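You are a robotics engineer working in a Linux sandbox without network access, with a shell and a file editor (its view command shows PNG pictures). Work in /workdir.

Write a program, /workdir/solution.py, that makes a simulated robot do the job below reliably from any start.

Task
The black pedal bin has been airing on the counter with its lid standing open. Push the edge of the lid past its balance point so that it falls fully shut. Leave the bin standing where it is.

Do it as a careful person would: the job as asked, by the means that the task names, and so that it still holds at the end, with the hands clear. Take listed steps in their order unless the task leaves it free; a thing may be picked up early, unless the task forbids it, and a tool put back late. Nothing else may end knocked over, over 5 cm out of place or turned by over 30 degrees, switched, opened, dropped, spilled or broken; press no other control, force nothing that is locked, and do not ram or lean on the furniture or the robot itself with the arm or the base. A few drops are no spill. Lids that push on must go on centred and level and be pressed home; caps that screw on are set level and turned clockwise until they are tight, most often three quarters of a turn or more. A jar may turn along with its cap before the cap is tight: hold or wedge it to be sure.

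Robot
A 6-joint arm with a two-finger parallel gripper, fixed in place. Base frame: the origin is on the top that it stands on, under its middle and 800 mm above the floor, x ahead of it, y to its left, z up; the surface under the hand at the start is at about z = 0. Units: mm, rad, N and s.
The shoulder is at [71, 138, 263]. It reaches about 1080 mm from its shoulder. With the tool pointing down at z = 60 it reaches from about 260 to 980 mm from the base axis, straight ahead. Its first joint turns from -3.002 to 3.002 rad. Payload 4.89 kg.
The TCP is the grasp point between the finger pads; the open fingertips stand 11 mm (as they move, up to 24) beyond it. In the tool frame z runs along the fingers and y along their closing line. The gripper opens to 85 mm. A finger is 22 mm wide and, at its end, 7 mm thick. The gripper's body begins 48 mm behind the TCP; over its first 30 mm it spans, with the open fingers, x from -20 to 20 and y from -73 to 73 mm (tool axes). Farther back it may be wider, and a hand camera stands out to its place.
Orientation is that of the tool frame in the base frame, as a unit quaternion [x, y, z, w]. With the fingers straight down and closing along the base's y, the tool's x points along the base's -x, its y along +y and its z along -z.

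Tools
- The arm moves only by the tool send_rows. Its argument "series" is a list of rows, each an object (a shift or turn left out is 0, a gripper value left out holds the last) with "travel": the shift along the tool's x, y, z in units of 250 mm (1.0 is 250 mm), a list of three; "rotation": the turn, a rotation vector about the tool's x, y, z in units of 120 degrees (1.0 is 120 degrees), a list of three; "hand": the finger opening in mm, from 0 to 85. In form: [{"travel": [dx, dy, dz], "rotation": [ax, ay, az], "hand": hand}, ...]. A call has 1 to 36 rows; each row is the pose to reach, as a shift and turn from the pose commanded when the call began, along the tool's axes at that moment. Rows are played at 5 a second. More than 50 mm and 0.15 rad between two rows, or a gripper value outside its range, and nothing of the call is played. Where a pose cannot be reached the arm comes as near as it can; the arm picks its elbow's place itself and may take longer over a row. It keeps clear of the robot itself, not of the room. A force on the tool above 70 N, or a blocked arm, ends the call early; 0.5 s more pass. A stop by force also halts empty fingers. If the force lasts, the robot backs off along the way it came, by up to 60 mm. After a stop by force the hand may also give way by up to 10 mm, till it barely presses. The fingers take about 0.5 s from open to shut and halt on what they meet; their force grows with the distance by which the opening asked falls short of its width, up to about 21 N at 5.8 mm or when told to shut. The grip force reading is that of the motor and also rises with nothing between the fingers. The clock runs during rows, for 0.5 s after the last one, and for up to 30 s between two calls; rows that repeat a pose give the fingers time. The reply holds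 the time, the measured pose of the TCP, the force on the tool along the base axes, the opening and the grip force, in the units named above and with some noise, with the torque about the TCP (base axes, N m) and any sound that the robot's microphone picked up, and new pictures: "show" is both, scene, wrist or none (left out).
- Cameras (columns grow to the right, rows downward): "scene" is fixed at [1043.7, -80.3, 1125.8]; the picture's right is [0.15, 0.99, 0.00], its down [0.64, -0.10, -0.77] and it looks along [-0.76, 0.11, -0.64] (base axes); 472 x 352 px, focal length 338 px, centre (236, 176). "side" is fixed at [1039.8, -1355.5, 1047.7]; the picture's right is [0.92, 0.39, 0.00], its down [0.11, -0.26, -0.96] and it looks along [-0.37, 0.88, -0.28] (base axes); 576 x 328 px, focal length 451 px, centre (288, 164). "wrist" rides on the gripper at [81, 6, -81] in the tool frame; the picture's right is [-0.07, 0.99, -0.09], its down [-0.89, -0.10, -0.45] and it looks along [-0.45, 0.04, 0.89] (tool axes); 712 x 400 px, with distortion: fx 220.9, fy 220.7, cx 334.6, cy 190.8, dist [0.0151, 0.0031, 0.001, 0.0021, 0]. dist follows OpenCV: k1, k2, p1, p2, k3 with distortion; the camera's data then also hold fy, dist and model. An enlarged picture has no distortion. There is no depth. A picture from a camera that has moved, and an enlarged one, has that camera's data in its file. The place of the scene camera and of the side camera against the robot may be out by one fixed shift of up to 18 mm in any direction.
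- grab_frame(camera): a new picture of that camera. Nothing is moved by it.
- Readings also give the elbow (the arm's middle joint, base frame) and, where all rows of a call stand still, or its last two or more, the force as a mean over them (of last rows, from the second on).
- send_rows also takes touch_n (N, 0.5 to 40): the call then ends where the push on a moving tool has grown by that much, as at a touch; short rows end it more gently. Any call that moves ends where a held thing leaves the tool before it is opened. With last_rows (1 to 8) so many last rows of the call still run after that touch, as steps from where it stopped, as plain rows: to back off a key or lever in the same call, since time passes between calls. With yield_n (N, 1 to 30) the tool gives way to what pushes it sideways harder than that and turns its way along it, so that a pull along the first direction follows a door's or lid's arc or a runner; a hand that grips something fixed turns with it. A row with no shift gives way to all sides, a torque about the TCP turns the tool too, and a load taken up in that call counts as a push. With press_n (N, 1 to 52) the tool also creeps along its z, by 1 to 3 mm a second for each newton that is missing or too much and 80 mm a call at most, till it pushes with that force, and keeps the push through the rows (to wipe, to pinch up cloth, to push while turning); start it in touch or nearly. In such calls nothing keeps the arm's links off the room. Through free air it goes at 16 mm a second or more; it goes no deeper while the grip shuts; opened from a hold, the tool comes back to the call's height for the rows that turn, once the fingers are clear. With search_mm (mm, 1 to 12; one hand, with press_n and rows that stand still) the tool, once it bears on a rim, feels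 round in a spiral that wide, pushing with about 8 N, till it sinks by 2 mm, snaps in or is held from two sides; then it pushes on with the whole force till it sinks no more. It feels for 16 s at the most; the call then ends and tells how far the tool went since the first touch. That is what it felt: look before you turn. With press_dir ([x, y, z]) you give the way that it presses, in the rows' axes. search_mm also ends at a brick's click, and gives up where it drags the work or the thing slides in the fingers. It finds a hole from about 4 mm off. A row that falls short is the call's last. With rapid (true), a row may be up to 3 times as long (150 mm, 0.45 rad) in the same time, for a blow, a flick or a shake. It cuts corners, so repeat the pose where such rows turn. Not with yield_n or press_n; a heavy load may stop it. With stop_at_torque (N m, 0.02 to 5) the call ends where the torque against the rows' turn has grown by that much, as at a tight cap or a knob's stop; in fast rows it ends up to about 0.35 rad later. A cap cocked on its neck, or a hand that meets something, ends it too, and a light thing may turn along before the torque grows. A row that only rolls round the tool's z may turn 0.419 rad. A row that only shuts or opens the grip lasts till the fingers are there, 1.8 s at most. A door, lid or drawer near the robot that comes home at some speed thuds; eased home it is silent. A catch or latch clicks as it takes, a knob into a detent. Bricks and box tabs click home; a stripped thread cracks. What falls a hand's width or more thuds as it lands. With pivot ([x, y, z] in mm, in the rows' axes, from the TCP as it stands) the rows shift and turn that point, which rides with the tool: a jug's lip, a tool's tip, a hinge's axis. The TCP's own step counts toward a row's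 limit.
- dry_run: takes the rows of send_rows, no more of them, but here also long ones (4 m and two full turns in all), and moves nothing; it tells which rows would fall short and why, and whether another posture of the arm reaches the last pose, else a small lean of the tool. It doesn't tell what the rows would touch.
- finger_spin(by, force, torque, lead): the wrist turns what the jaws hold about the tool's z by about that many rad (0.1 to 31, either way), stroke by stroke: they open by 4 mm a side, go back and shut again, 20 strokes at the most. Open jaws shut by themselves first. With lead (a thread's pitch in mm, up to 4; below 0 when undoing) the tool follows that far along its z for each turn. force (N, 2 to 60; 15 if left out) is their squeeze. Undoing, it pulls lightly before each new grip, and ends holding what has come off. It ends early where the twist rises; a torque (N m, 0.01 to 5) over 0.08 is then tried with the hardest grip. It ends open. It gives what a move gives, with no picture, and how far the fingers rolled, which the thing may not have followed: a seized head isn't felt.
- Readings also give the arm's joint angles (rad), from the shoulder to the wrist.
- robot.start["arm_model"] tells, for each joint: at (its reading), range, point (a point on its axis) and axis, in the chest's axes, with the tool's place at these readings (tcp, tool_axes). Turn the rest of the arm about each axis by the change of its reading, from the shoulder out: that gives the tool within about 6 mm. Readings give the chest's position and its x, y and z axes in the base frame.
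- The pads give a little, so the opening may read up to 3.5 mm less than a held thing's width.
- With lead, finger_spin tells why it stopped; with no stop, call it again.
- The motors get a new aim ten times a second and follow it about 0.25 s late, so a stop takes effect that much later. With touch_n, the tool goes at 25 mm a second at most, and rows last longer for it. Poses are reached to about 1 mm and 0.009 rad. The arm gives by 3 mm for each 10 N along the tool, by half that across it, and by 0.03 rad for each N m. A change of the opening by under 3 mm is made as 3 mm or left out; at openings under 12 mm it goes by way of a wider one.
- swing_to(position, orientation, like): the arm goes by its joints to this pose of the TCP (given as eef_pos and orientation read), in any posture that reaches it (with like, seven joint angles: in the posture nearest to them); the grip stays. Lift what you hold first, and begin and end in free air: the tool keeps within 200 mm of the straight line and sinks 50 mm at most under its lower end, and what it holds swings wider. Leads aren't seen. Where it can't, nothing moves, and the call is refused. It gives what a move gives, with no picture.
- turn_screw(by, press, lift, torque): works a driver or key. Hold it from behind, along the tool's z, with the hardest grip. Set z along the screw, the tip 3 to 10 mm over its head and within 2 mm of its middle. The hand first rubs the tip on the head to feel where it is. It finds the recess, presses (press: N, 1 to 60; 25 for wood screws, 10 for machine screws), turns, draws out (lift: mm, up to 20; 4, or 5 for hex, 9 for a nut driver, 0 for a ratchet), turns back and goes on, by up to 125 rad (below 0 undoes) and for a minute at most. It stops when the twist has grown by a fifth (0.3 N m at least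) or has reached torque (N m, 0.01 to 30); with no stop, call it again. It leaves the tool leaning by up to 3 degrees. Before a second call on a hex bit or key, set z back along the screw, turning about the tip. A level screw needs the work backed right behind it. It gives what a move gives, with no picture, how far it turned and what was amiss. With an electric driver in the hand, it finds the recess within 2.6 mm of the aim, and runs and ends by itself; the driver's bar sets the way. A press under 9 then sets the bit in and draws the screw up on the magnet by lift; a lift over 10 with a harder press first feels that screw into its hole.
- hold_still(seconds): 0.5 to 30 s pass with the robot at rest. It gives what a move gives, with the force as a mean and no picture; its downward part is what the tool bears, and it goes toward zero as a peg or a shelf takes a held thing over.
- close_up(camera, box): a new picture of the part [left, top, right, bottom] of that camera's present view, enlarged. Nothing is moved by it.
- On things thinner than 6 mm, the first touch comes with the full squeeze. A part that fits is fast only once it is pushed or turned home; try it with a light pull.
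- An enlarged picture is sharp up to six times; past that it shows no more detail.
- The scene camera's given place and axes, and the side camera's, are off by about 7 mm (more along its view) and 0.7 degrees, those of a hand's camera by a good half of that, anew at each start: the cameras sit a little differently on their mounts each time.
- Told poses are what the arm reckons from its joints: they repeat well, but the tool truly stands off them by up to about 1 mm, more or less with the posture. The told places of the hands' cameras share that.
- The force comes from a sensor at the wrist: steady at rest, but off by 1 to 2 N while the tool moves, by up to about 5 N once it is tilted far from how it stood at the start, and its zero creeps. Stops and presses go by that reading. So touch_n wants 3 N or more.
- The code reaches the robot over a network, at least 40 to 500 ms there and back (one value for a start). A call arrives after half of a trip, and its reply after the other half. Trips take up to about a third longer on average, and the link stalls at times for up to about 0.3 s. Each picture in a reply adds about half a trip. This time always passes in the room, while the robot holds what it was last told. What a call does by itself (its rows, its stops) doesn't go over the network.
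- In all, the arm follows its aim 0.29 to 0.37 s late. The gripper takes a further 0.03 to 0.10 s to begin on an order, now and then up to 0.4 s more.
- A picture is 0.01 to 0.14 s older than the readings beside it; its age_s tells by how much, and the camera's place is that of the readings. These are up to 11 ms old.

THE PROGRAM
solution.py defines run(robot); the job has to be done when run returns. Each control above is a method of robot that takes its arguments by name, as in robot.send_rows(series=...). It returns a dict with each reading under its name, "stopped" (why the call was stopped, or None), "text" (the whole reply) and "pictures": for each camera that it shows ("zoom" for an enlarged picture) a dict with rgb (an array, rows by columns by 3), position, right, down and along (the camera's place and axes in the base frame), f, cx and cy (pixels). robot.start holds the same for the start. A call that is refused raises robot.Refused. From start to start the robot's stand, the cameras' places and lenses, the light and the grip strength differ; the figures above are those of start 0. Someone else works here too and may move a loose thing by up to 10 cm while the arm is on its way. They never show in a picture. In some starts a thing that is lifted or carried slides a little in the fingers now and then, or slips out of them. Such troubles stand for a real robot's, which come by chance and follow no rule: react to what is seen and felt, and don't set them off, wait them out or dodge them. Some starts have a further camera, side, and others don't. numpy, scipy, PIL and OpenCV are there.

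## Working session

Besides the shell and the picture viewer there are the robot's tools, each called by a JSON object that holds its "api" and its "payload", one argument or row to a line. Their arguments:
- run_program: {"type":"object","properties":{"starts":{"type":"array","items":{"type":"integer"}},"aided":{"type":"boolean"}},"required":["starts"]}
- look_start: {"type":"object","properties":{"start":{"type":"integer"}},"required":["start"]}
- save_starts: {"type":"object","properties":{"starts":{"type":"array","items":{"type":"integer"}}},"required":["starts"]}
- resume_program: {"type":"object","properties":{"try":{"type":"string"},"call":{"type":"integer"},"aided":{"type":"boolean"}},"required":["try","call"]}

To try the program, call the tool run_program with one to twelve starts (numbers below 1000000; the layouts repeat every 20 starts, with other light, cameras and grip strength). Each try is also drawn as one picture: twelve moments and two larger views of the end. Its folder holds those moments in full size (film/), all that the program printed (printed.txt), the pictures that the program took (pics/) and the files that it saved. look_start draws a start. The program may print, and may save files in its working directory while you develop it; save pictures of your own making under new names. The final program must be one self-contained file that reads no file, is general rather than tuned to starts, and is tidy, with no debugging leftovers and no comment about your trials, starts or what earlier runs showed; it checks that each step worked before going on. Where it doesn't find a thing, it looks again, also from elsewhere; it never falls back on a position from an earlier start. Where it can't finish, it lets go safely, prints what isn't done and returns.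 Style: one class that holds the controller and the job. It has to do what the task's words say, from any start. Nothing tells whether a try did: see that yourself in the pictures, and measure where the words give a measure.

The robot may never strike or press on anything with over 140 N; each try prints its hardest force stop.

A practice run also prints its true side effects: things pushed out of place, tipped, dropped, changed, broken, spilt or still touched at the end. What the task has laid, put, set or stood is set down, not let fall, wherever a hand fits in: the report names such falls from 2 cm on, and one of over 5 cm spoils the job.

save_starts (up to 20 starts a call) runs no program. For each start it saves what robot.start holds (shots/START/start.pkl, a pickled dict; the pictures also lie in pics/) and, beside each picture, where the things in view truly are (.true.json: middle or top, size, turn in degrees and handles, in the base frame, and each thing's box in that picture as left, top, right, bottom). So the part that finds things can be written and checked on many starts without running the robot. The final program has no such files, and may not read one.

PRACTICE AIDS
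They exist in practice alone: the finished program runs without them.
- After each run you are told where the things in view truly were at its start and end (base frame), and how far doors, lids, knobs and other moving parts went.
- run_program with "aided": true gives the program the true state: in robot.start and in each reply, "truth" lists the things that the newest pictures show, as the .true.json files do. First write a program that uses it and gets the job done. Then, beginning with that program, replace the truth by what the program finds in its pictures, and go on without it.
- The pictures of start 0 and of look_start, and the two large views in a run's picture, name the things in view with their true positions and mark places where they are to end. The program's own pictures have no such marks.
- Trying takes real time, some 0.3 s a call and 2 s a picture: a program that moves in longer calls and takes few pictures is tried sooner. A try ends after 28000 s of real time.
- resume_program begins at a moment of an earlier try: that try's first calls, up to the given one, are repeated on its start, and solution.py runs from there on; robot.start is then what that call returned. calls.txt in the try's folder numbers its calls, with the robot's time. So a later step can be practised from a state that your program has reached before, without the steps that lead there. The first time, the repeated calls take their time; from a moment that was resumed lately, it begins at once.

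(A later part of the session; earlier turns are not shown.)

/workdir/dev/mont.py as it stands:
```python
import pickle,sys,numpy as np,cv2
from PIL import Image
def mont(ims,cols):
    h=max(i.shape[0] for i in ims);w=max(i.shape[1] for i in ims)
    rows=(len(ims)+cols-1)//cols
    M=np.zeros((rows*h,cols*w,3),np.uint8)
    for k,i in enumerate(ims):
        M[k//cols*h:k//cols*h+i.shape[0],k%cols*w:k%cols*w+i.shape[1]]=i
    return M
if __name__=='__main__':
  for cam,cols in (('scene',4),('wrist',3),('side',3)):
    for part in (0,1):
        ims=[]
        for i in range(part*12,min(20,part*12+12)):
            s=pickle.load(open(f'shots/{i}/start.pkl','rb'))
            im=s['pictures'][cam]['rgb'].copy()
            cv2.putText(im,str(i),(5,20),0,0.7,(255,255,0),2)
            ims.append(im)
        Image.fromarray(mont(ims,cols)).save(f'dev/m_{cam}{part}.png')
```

View /workdir/dev/m_scene0.png

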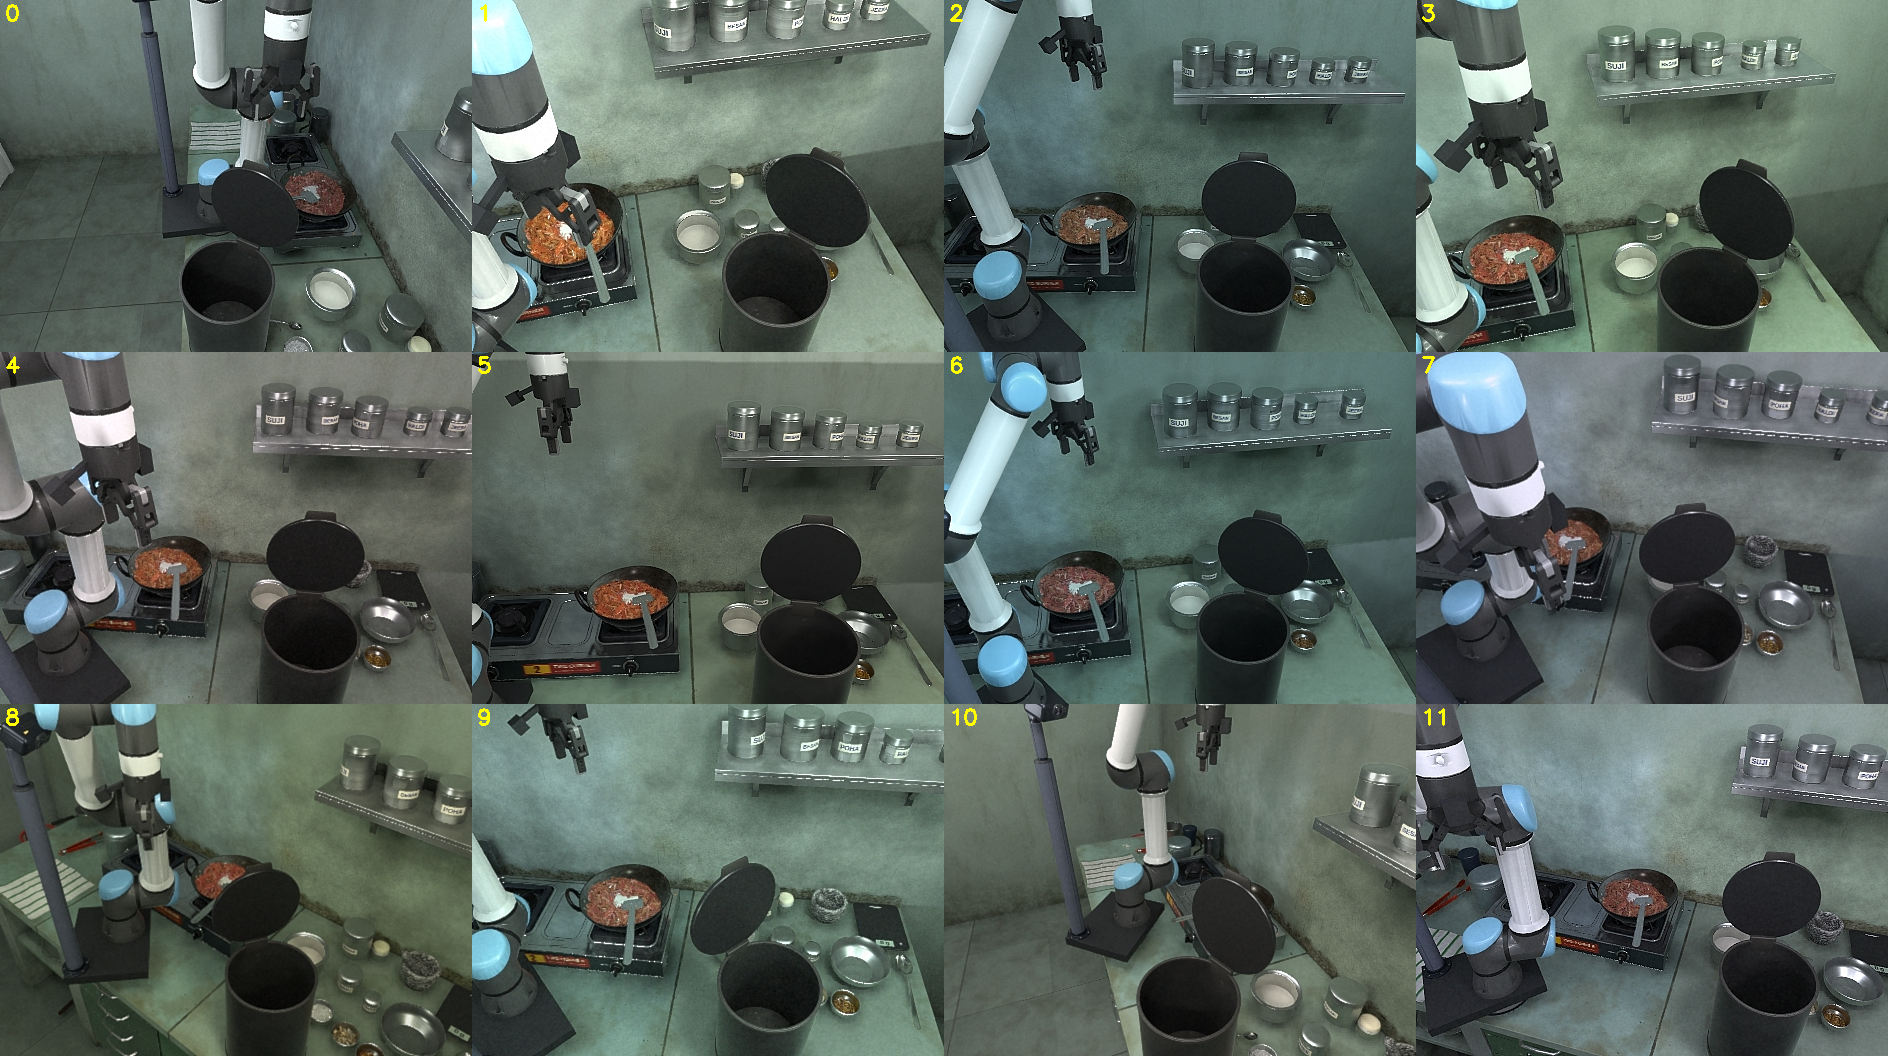

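View /workdir/dev/m_scene1.png

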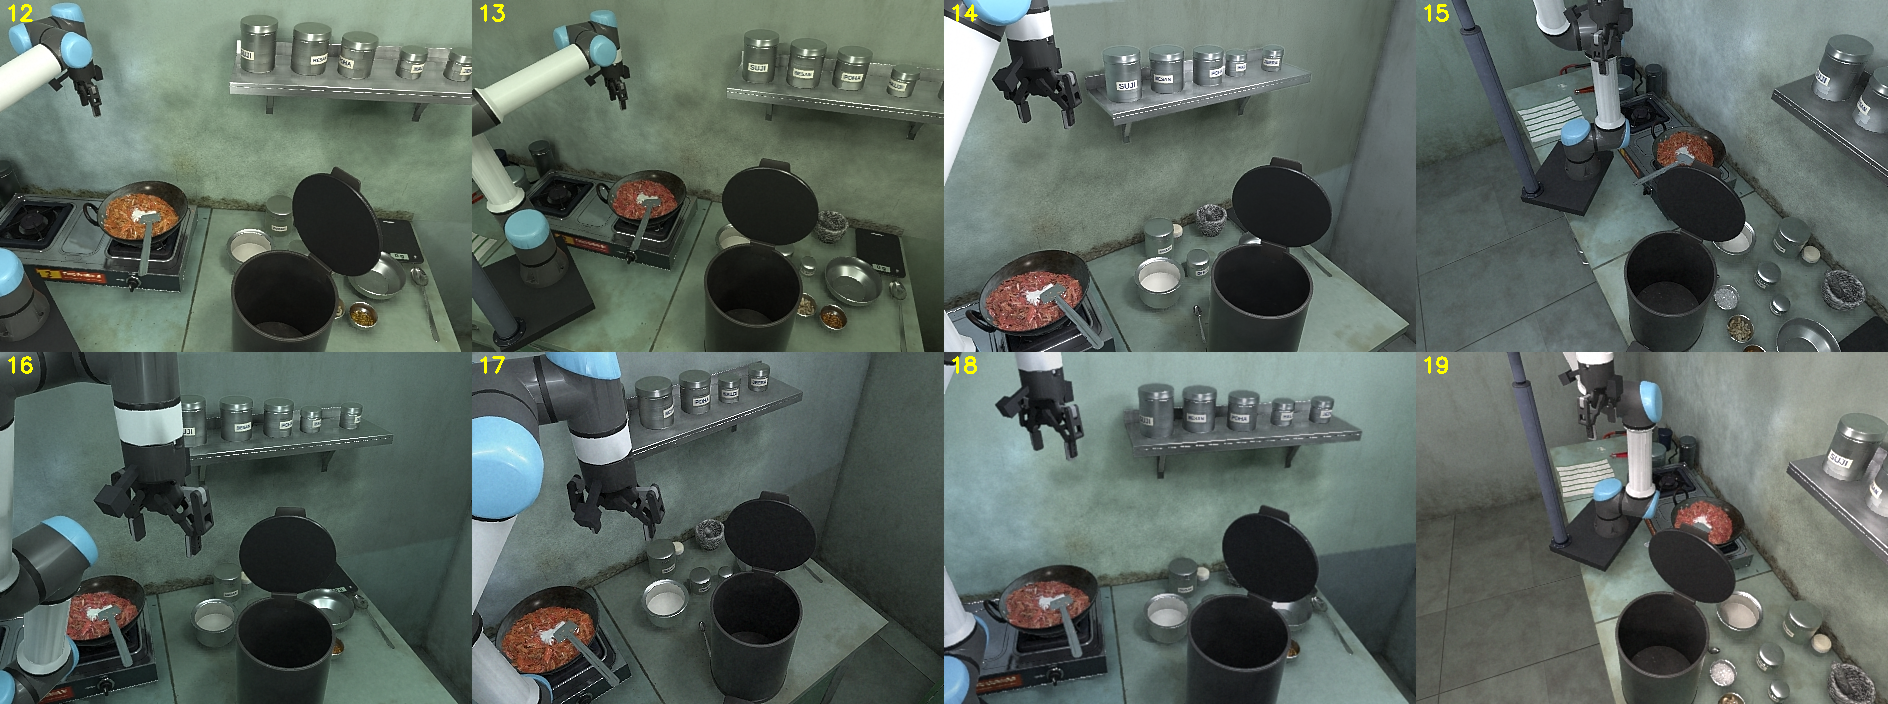

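View /workdir/dev/m_wrist0.png

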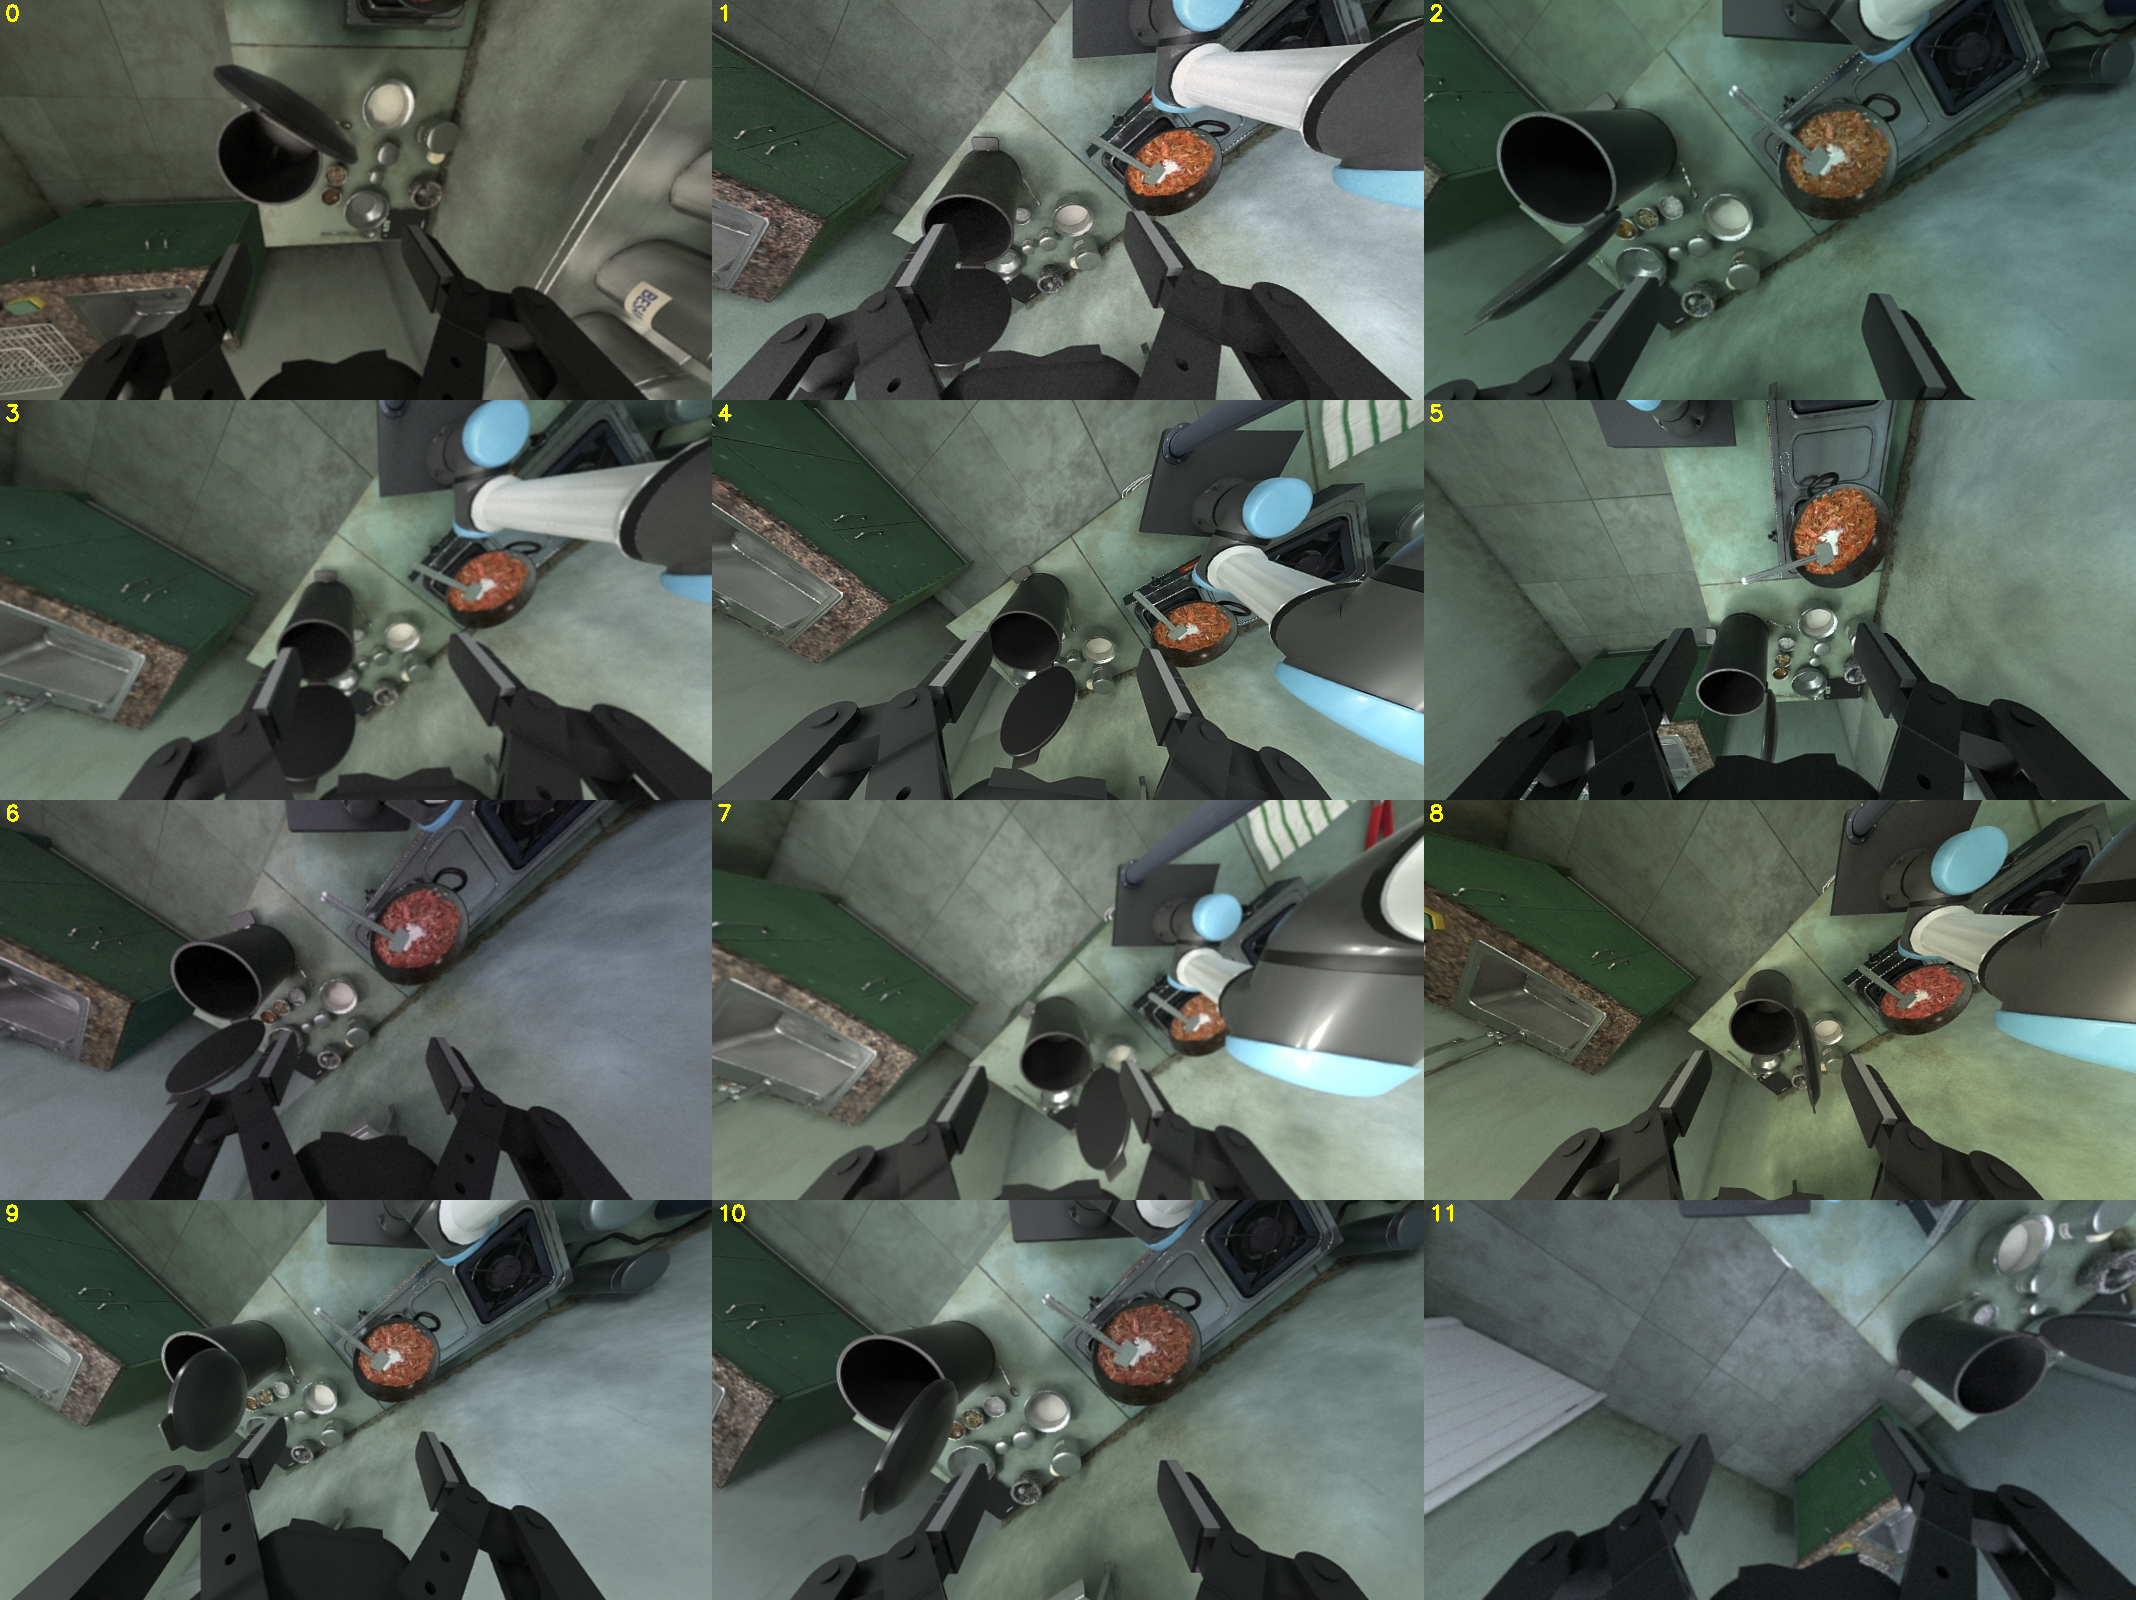

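View /workdir/dev/m_side0.png

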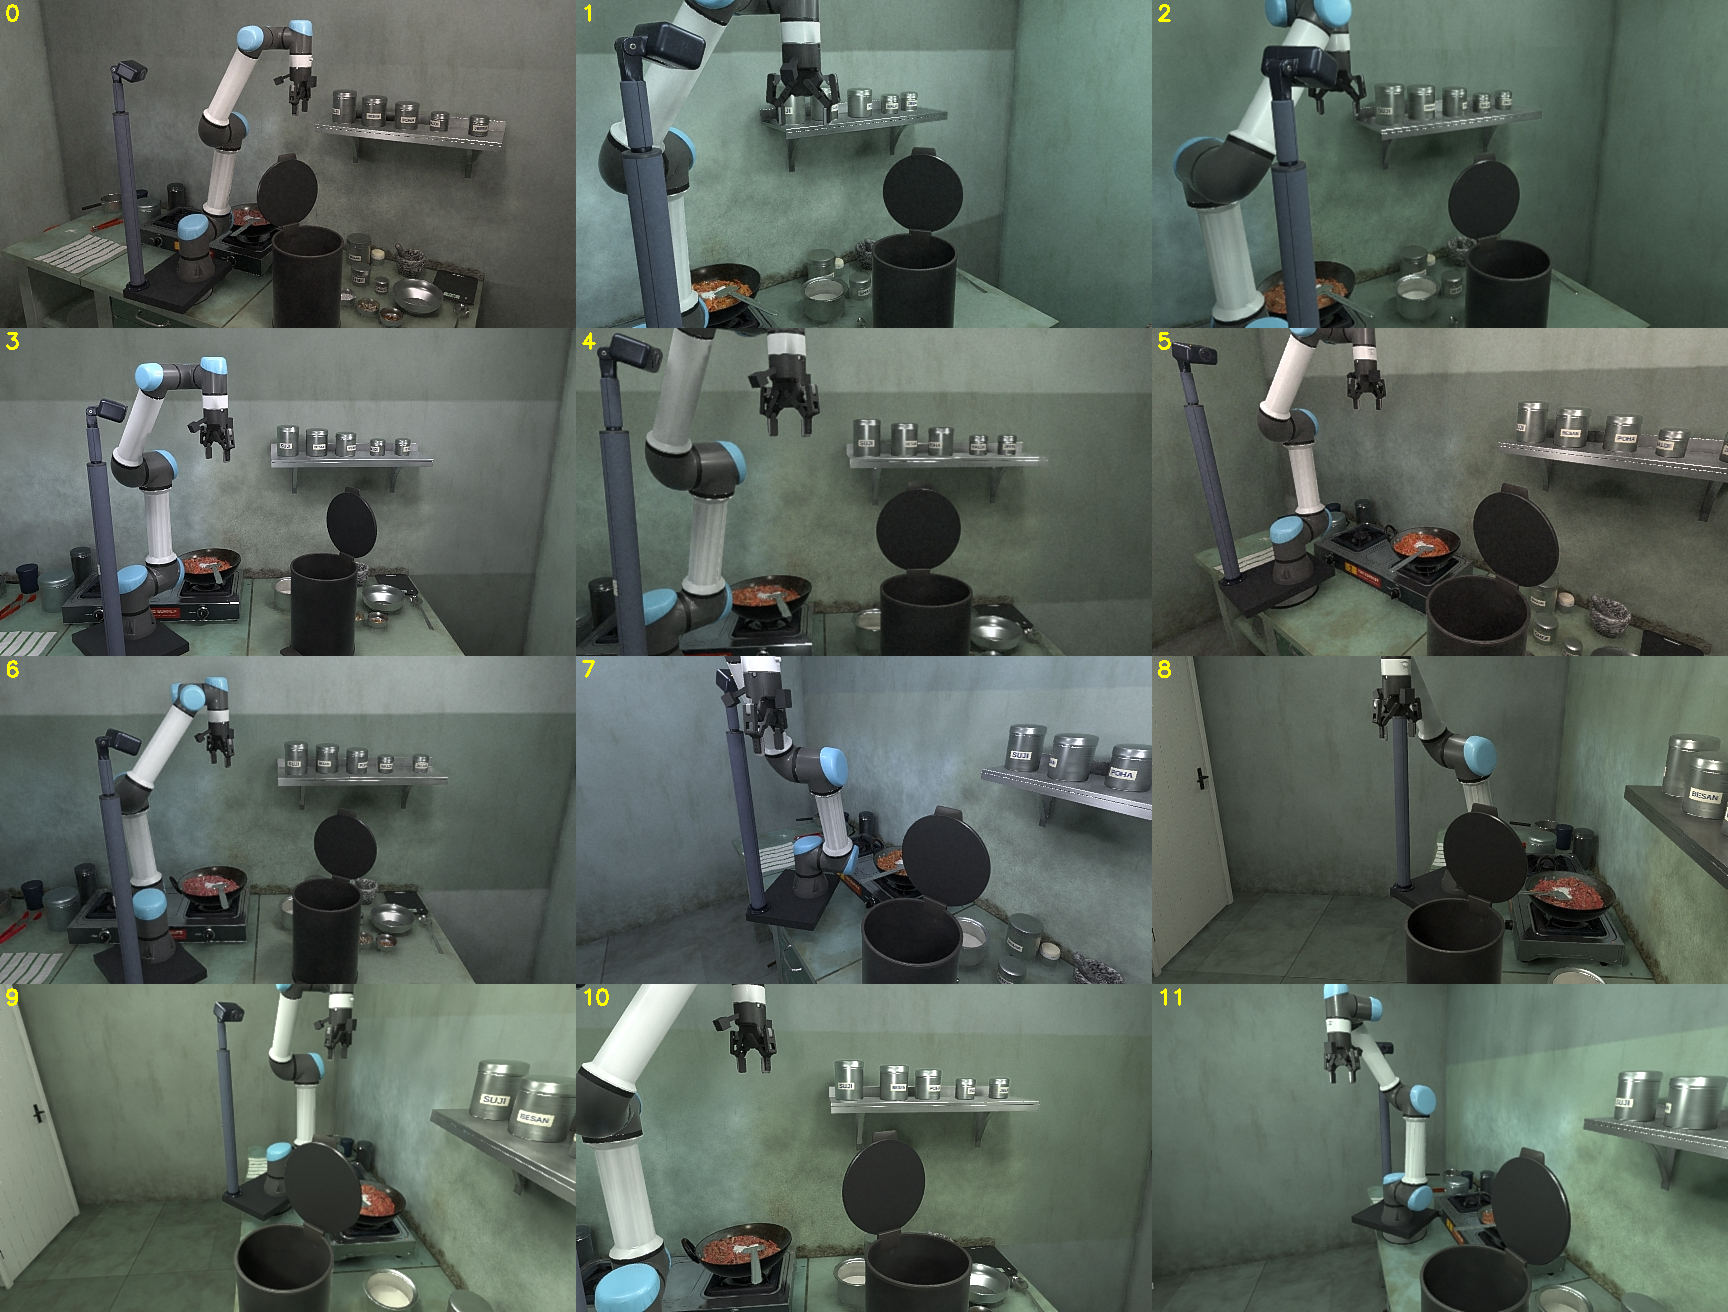

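```bash
cd /workdir; python3 -c "import matplotlib; print(matplotlib.__version__)"; python3 -c "import cv2,scipy,numpy; print(cv2.__version__,scipy.__version__,numpy.__version__)"; cat > dev/top.py <<'E'
import pickle,json,numpy as np,cv2,sys
sys.path.insert(0,'dev')
from mont import mont
from PIL import Image
ims=[]
for i in range(20):
    s=pickle.load(open(f'shots/{i}/start.pkl','rb'))
    th={}
    for c in ('scene','wrist','side'):
        for x in json.load(open(f'shots/{i}/pics/000_{c}.true.json'))['things']: th[x['name']]=x
    im=np.full((360,360,3),255,np.uint8)
    P=lambda p:(int(180-p[1]/5.5),int(290-p[0]/5.5))
    L=th['pedal bin lid'];a=np.array(L['axis']);a/=np.linalg.norm(a)
    d=np.cross([0,0,1],a) # toward front
    pv=np.array(L['pivot']);h=np.array(L['handles'][0]);c=np.array(L['centre'])
    t=np.radians(L['now']);u=d*np.cos(t)+np.array([0,0,1])*np.sin(t);n=-d*np.sin(t)+np.array([0,0,1])*np.cos(t)
    can=[x for k,x in th.items() if k.endswith('canister')]
    print(i,'h',np.round([(h-pv)@u,(h-pv)@n]),'c',np.round([(c-pv)@u,(c-pv)@n]),'r',round(np.hypot(*h[:2])),'front az',round(np.degrees(np.arctan2(d[1],d[0]))),'bin az',round(np.degrees(np.arctan2(h[1],h[0]))),'dist can',[round(np.hypot(*(np.array(x['centre'])-h)[:2])) for x in can],[k for k in th if 'canister' not in k])
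    cv2.circle(im,P([0,0]),14,(0,0,0),2)
    cv2.circle(im,P(pv+d*125),int(115/5.5),(0,0,0),1)
    cv2.line(im,P(h+a*115),P(h-a*115),(255,0,0),2)
    cv2.circle(im,P(s['eef_pos']),5,(0,0,255),-1)
    cv2.circle(im,P(s['pictures']['scene']['position']),4,(255,0,255),-1)
    for k,x in th.items():
        if k!='pedal bin lid': cv2.circle(im,P(x['centre']),9,(0,150,0) if x['centre'][2]>500 else (150,150,150),1)
    cv2.putText(im,str(i),(5,20),0,0.7,(0,0,0),2);cv2.rectangle(im,(0,0),(359,359),(0,0,0))
    ims.append(im)
Image.fromarray(mont(ims,5)).save('dev/top.png')
E
python3 dev/top.py
```

```text
4.12.0 1.16.1 2.3.5
0 h [262.   2.] c [126.  14.] r 434 front az -38 bin az 10 dist can [458, 480] ['pedal bin lid']
1 h [262.   2.] c [126.  14.] r 885 front az 174 bin az -39 dist can [] ['pedal bin lid']
2 h [263.   2.] c [126.  14.] r 733 front az -145 bin az -36 dist can [400] ['pedal bin lid']
3 h [262.   1.] c [126.  14.] r 859 front az 174 bin az -34 dist can [] ['pedal bin lid']
4 h [262.   2.] c [126.  14.] r 778 front az -143 bin az -40 dist can [] ['pedal bin lid']
5 h [261.   2.] c [125.  14.] r 924 front az -97 bin az 11 dist can [] ['pedal bin lid']
6 h [263.   2.] c [126.  15.] r 769 front az -162 bin az -28 dist can [429] ['pedal bin lid']
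7 h [262.   2.] c [126.  14.] r 662 front az -118 bin az -29 dist can [] ['pedal bin lid']
8 h [262.   3.] c [127.  15.] r 594 front az -78 bin az -36 dist can [] ['pedal bin lid']
9 h [263.   2.] c [126.  14.] r 686 front az -95 bin az -37 dist can [] ['pedal bin lid']
10 h [262.   2.] c [126.  14.] r 647 front az -116 bin az -32 dist can [419] ['pedal bin lid']
11 h [262.   2.] c [126.  14.] r 840 front az -35 bin az 56 dist can [] ['pedal bin lid']
12 h [262.   3.] c [125.  14.] r 885 front az 179 bin az -37 dist can [] ['pedal bin lid', 'kadai pan', 'steel spatula']
13 h [262.   2.] c [126.  14.] r 766 front az -142 bin az -38 dist can [] ['pedal bin lid', 'kadai pan', 'steel spatula']
14 h [261.   1.] c [125.  14.] r 794 front az 172 bin az -36 dist can [505] ['pedal bin lid']
15 h [263.   1.] c [126.  14.] r 684 front az -106 bin az -30 dist can [] ['pedal bin lid']
16 h [262.   2.] c [126.  14.] r 787 front az -158 bin az -36 dist can [] ['pedal bin lid']
17 h [263.   2.] c [126.  14.] r 809 front az 176 bin az -33 dist can [] ['pedal bin lid']
18 h [262.   1.] c [126.  14.] r 813 front az 178 bin az -37 dist can [] ['pedal bin lid']
19 h [262.   1.] c [126.  14.] r 651 front az -98 bin az -35 dist can [] ['pedal bin lid']Traceback (most recent call last):
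  File "<string>", line 1, in <module>
    import matplotlib; print(matplotlib.__version__)
    ^^^^^^^^^^^^^^^^^
ModuleNotFoundError: No module named 'matplotlib'
```

View /workdir/dev/top.png

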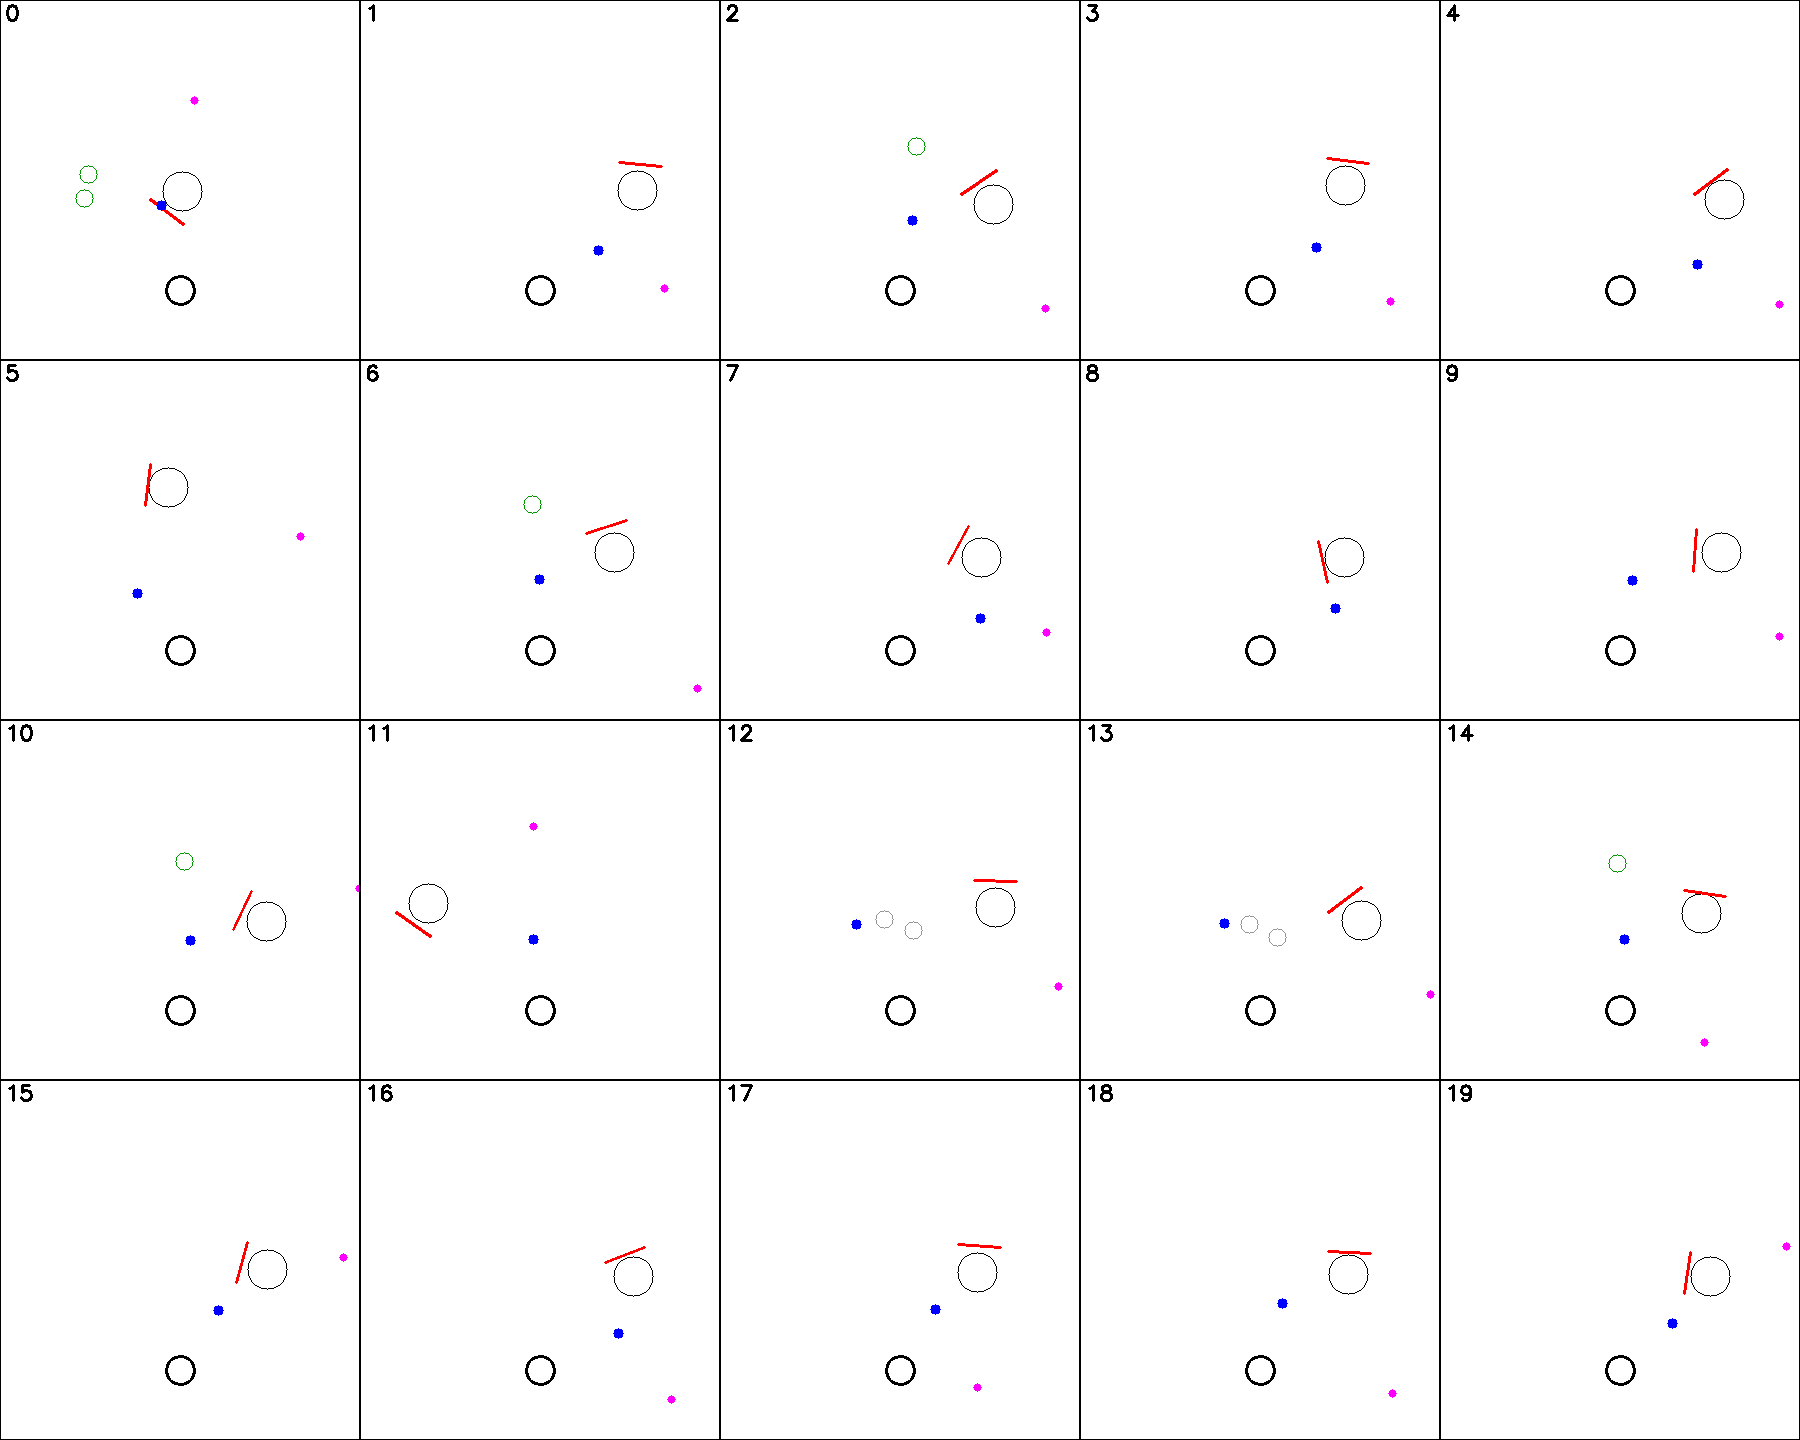

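```bash
cd /workdir; cat > solution.py <<'E'
import numpy as np, pickle
from scipy.spatial.transform import Rotation as Rot
UP=np.array([0,0,1.])
def unit(v): return v/np.linalg.norm(v)
class J:
    def __init__(s,robot):
        s.r=robot; s.last=robot.start; s.log=[]
    def pose(s): return np.array(s.last['eef_pos']),Rot.from_quat(s.last['orientation']).as_matrix()
    def go(s,way,step=40,hand=0,**kw):
        p0,R0=s.pose(); rows=[]; p,R=p0,R0
        for q,Q in way:
            rv=Rot.from_matrix(R.T@Q).as_rotvec()
            n=int(max(1,np.ceil(np.linalg.norm(q-p)/step),np.ceil(np.linalg.norm(rv)/0.13)))
            for k in range(1,n+1):
                Rk=R@Rot.from_rotvec(rv*k/n).as_matrix()
                rows.append(dict(travel=(R0.T@(p+(q-p)*k/n-p0)/250).tolist(),rotation=(Rot.from_matrix(R0.T@Rk).as_rotvec()/np.radians(120)).tolist(),hand=hand))
            p,R=q,Q
        s.last=s.r.send_rows(series=rows,**kw)
        print('GO',len(rows),np.round(q),s.last['text'].replace('\n',' | ').split('| chest')[0],s.last['stopped'],s.last.get('sound'))
        s.keep(s.last)
    def keep(s,rep):
        if rep.get('pictures'):
            s.log.append(rep); print('   truth',[(t['now'],t['pivot']) for t in s.things(rep) if 'bin' in t['name']])
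    def things(s,rep):
        t=rep.get('truth',[])
        return t['things'] if isinstance(t,dict) else t
    def run(s):
        r=s.r
        print(r.start.keys(), r.start['truth'])
        rep=r.grab_frame(camera='scene'); s.keep(rep); print(rep.keys(),rep['text'])
        L=[t for t in s.things(rep) if t['name']=='pedal bin lid'][0]
        a=unit(np.array(L['axis']));d=np.cross(UP,a);pv=np.array(L['pivot'])
        for c in ('scene','side'):
            if c not in r.start['pictures']: continue
            P=r.start['pictures'][c]; v=pv+d*70+UP*30-P['position']; z=v@P['along']
            u=P['cx']+P['f']*(v@P['right'])/z; w=P['cy']+P['f']*(v@P['down'])/z; h=P['f']*300/z
            H,W=P['rgb'].shape[:2]
            rep=r.close_up(camera=c,box=[int(max(0,u-h)),int(max(0,w-h)),int(min(W,u+h)),int(min(H,w+h))]); s.keep(rep); print(rep['text'],{k:(v.shape if k=='rgb' else v) for k,v in rep['pictures']['zoom'].items()})
        def edge(t,rad=272): t=np.radians(t); return pv+rad*(d*np.cos(t)+UP*np.sin(t))
        e=edge(94); out=e-np.array([60,0,0]); out[2]=0; rr=np.linalg.norm(out); out/=rr
        tilt=np.radians(np.clip((rr-560)/280*50,0,60))
        z=out*np.sin(tilt)-UP*np.cos(tilt); x=unit(-d+z*(d@z)); R=np.c_[x,np.cross(z,x),z]
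        p0,R0=s.pose()
        s.go([(e+x*45-z*110-out*120+UP*20,R)],show='both')
        s.go([(e+x*45-z*80,R)],show='both')
        s.go([(e+x*45+z*10,R)],touch_n=4,show='both')
        for t in (88,84,80,76,72,68,62):
            s.go([(edge(t)+x*11+z*10,R)],touch_n=8,show='wrist')
            print(s.last['text'].split('chest axes')[1])
        for k in range(3):
            s.last=r.hold_still(seconds=1); print(s.last['text']); s.keep(r.grab_frame(camera='scene'))
        s.go([(e+x*45-z*110-out*120+UP*20,R)],show='both')
        pickle.dump([r.start]+s.log,open('log.pkl','wb'))
def run(robot): J(robot).run()
E
```

```text
(no output)
```

{"api": "run_program", "payload": {
  "starts": [1],
  "aided": true
}}

```text
start 1: the program ran to its end; ended at 34 s after 20 calls; force stops 0; side effects: none; picture: runs/002_start1/film.png
truly, at the start (base frame, mm): pedal bin lid middle [695.0, -552.0, 472.0], turned to 94.0 degrees (shut 0.0, open 94.0)
truly, at the end (base frame, mm): pedal bin lid middle [557.0, -535.0, 361.0], turned to -0.0 degrees (shut 0.0, open 94.0); suji canister middle [836.0, -89.0, 723.0], turned -101.0 degrees; suji canister lid middle [836.0, -89.0, 783.0], turned -101.0 degrees; besan canister middle [941.0, -180.0, 715.0], turned -36.0 degrees; besan canister lid middle [941.0, -180.0, 768.0], turned -36.0 degrees
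truly, parts that move: pedal bin lid turns from 0 (shut) to 94 (open) degrees: 94 at the start, -0 to 94 on the way, -0 at the end
.0, 1.335, 2.405, 1.309, 2.086] | elbow: [114.0, -81.8, 677.0] | joints allow a turn about the tool's z of: [0.873, -5.061]  None None
   truth [(64.3, [680.0, -558.0, 347.0])]
: [[1.0, 0.0, 0.0001], [0.0, 1.0, -0.0001], [-0.0001, 0.0001, 1.0]]
GO 1 [ 560. -539.  586.] time_s: 26.1 | eef_pos: [560.0, -540.2, 584.5] | orientation: [0.906, 0.048, 0.301, 0.294] | force: [-0.4, -4.0, -1.8] | wrist_torque: [0.21, -0.17, 0.33] | opening: 0.0 | finger_force: 28.0 | joint angles: [-1.103, 0.182, 0.0, 1.424, 2.438, 1.283, 2.059] | elbow: [100.9, -66.1, 681.1] | joints allow a turn about the tool's z of: [0.873, -5.061]  None None
   truth [(28.9, [680.0, -558.0, 347.0])]
: [[1.0, 0.0, 0.0], [0.0, 1.0, 0.0], [0.0, 0.0, 1.0]]
time_s: 27.7
eef_pos: [560.1, -540.2, 584.5]
orientation: [0.906, 0.048, 0.301, 0.294]
force: [-0.5, -3.9, -1.4]
mean force: [-0.44, -3.85, -1.62]
wrist_torque: [0.24, -0.14, 0.32]
opening: 0.0
finger_force: 28.1
joint angles: [-1.103, 0.182, 0.0, 1.424, 2.438, 1.283, 2.061]
elbow: [100.9, -66.1, 681.1]
chest position: [-0.0, -0.1, 263.1]
chest axes: [[1.0, 0.0, 0.0], [0.0, 1.0, 0.0], [0.0, 0.0, 1.0]]
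heard: thud
   truth [(-0.0, [680.0, -558.0, 347.0])]
time_s: 29.5
eef_pos: [560.1, -540.2, 584.5]
orientation: [0.906, 0.048, 0.301, 0.294]
force: [-0.7, -3.8, -1.4]
mean force: [-0.46, -3.85, -1.61]
wrist_torque: [0.24, -0.16, 0.35]
opening: 0.0
finger_force: 28.4
joint angles: [-1.103, 0.182, 0.0, 1.424, 2.438, 1.283, 2.061]
elbow: [100.9, -66.1, 681.1]
chest position: [-0.0, -0.1, 263.1]
chest axes: [[1.0, 0.0, 0.0], [0.0, 1.0, 0.0], [0.0, 0.0, 1.0]]
   truth [(-0.0, [680.0, -558.0, 347.0])]
time_s: 31.3
eef_pos: [560.1, -540.2, 584.5]
orientation: [0.906, 0.048, 0.301, 0.294]
force: [-0.5, -3.7, -1.4]
mean force: [-0.49, -3.86, -1.59]
wrist_torque: [0.22, -0.15, 0.31]
opening: 0.0
finger_force: 28.0
joint angles: [-1.103, 0.182, 0.0, 1.424, 2.438, 1.283, 2.061]
elbow: [100.9, -66.1, 681.1]
chest position: [-0.0, -0.1, 263.1]
chest axes: [[1.0, 0.0, 0.0], [0.0, 1.0, 0.0], [0.0, 0.0, 1.0]]
   truth [(-0.0, [680.0, -558.0, 347.0])]
GO 6 [ 574. -406.  733.] time_s: 33.7 | eef_pos: [573.4, -404.1, 731.5] | orientation: [0.905, 0.055, 0.3, 0.297] | force: [-2.0, -4.4, -2.9] | wrist_torque: [0.18, -0.41, 0.47] | opening: 0.0 | finger_force: 28.5 | joint angles: [-0.935, 0.028, 0.0, 1.222, 2.108, 1.407, 2.161] | elbow: [73.0, -4.9, 688.1] | joints allow a turn about the tool's z of: [0.873, -5.061]  None None
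   truth [(-0.0, [680.0, -558.0, 347.0])]
```

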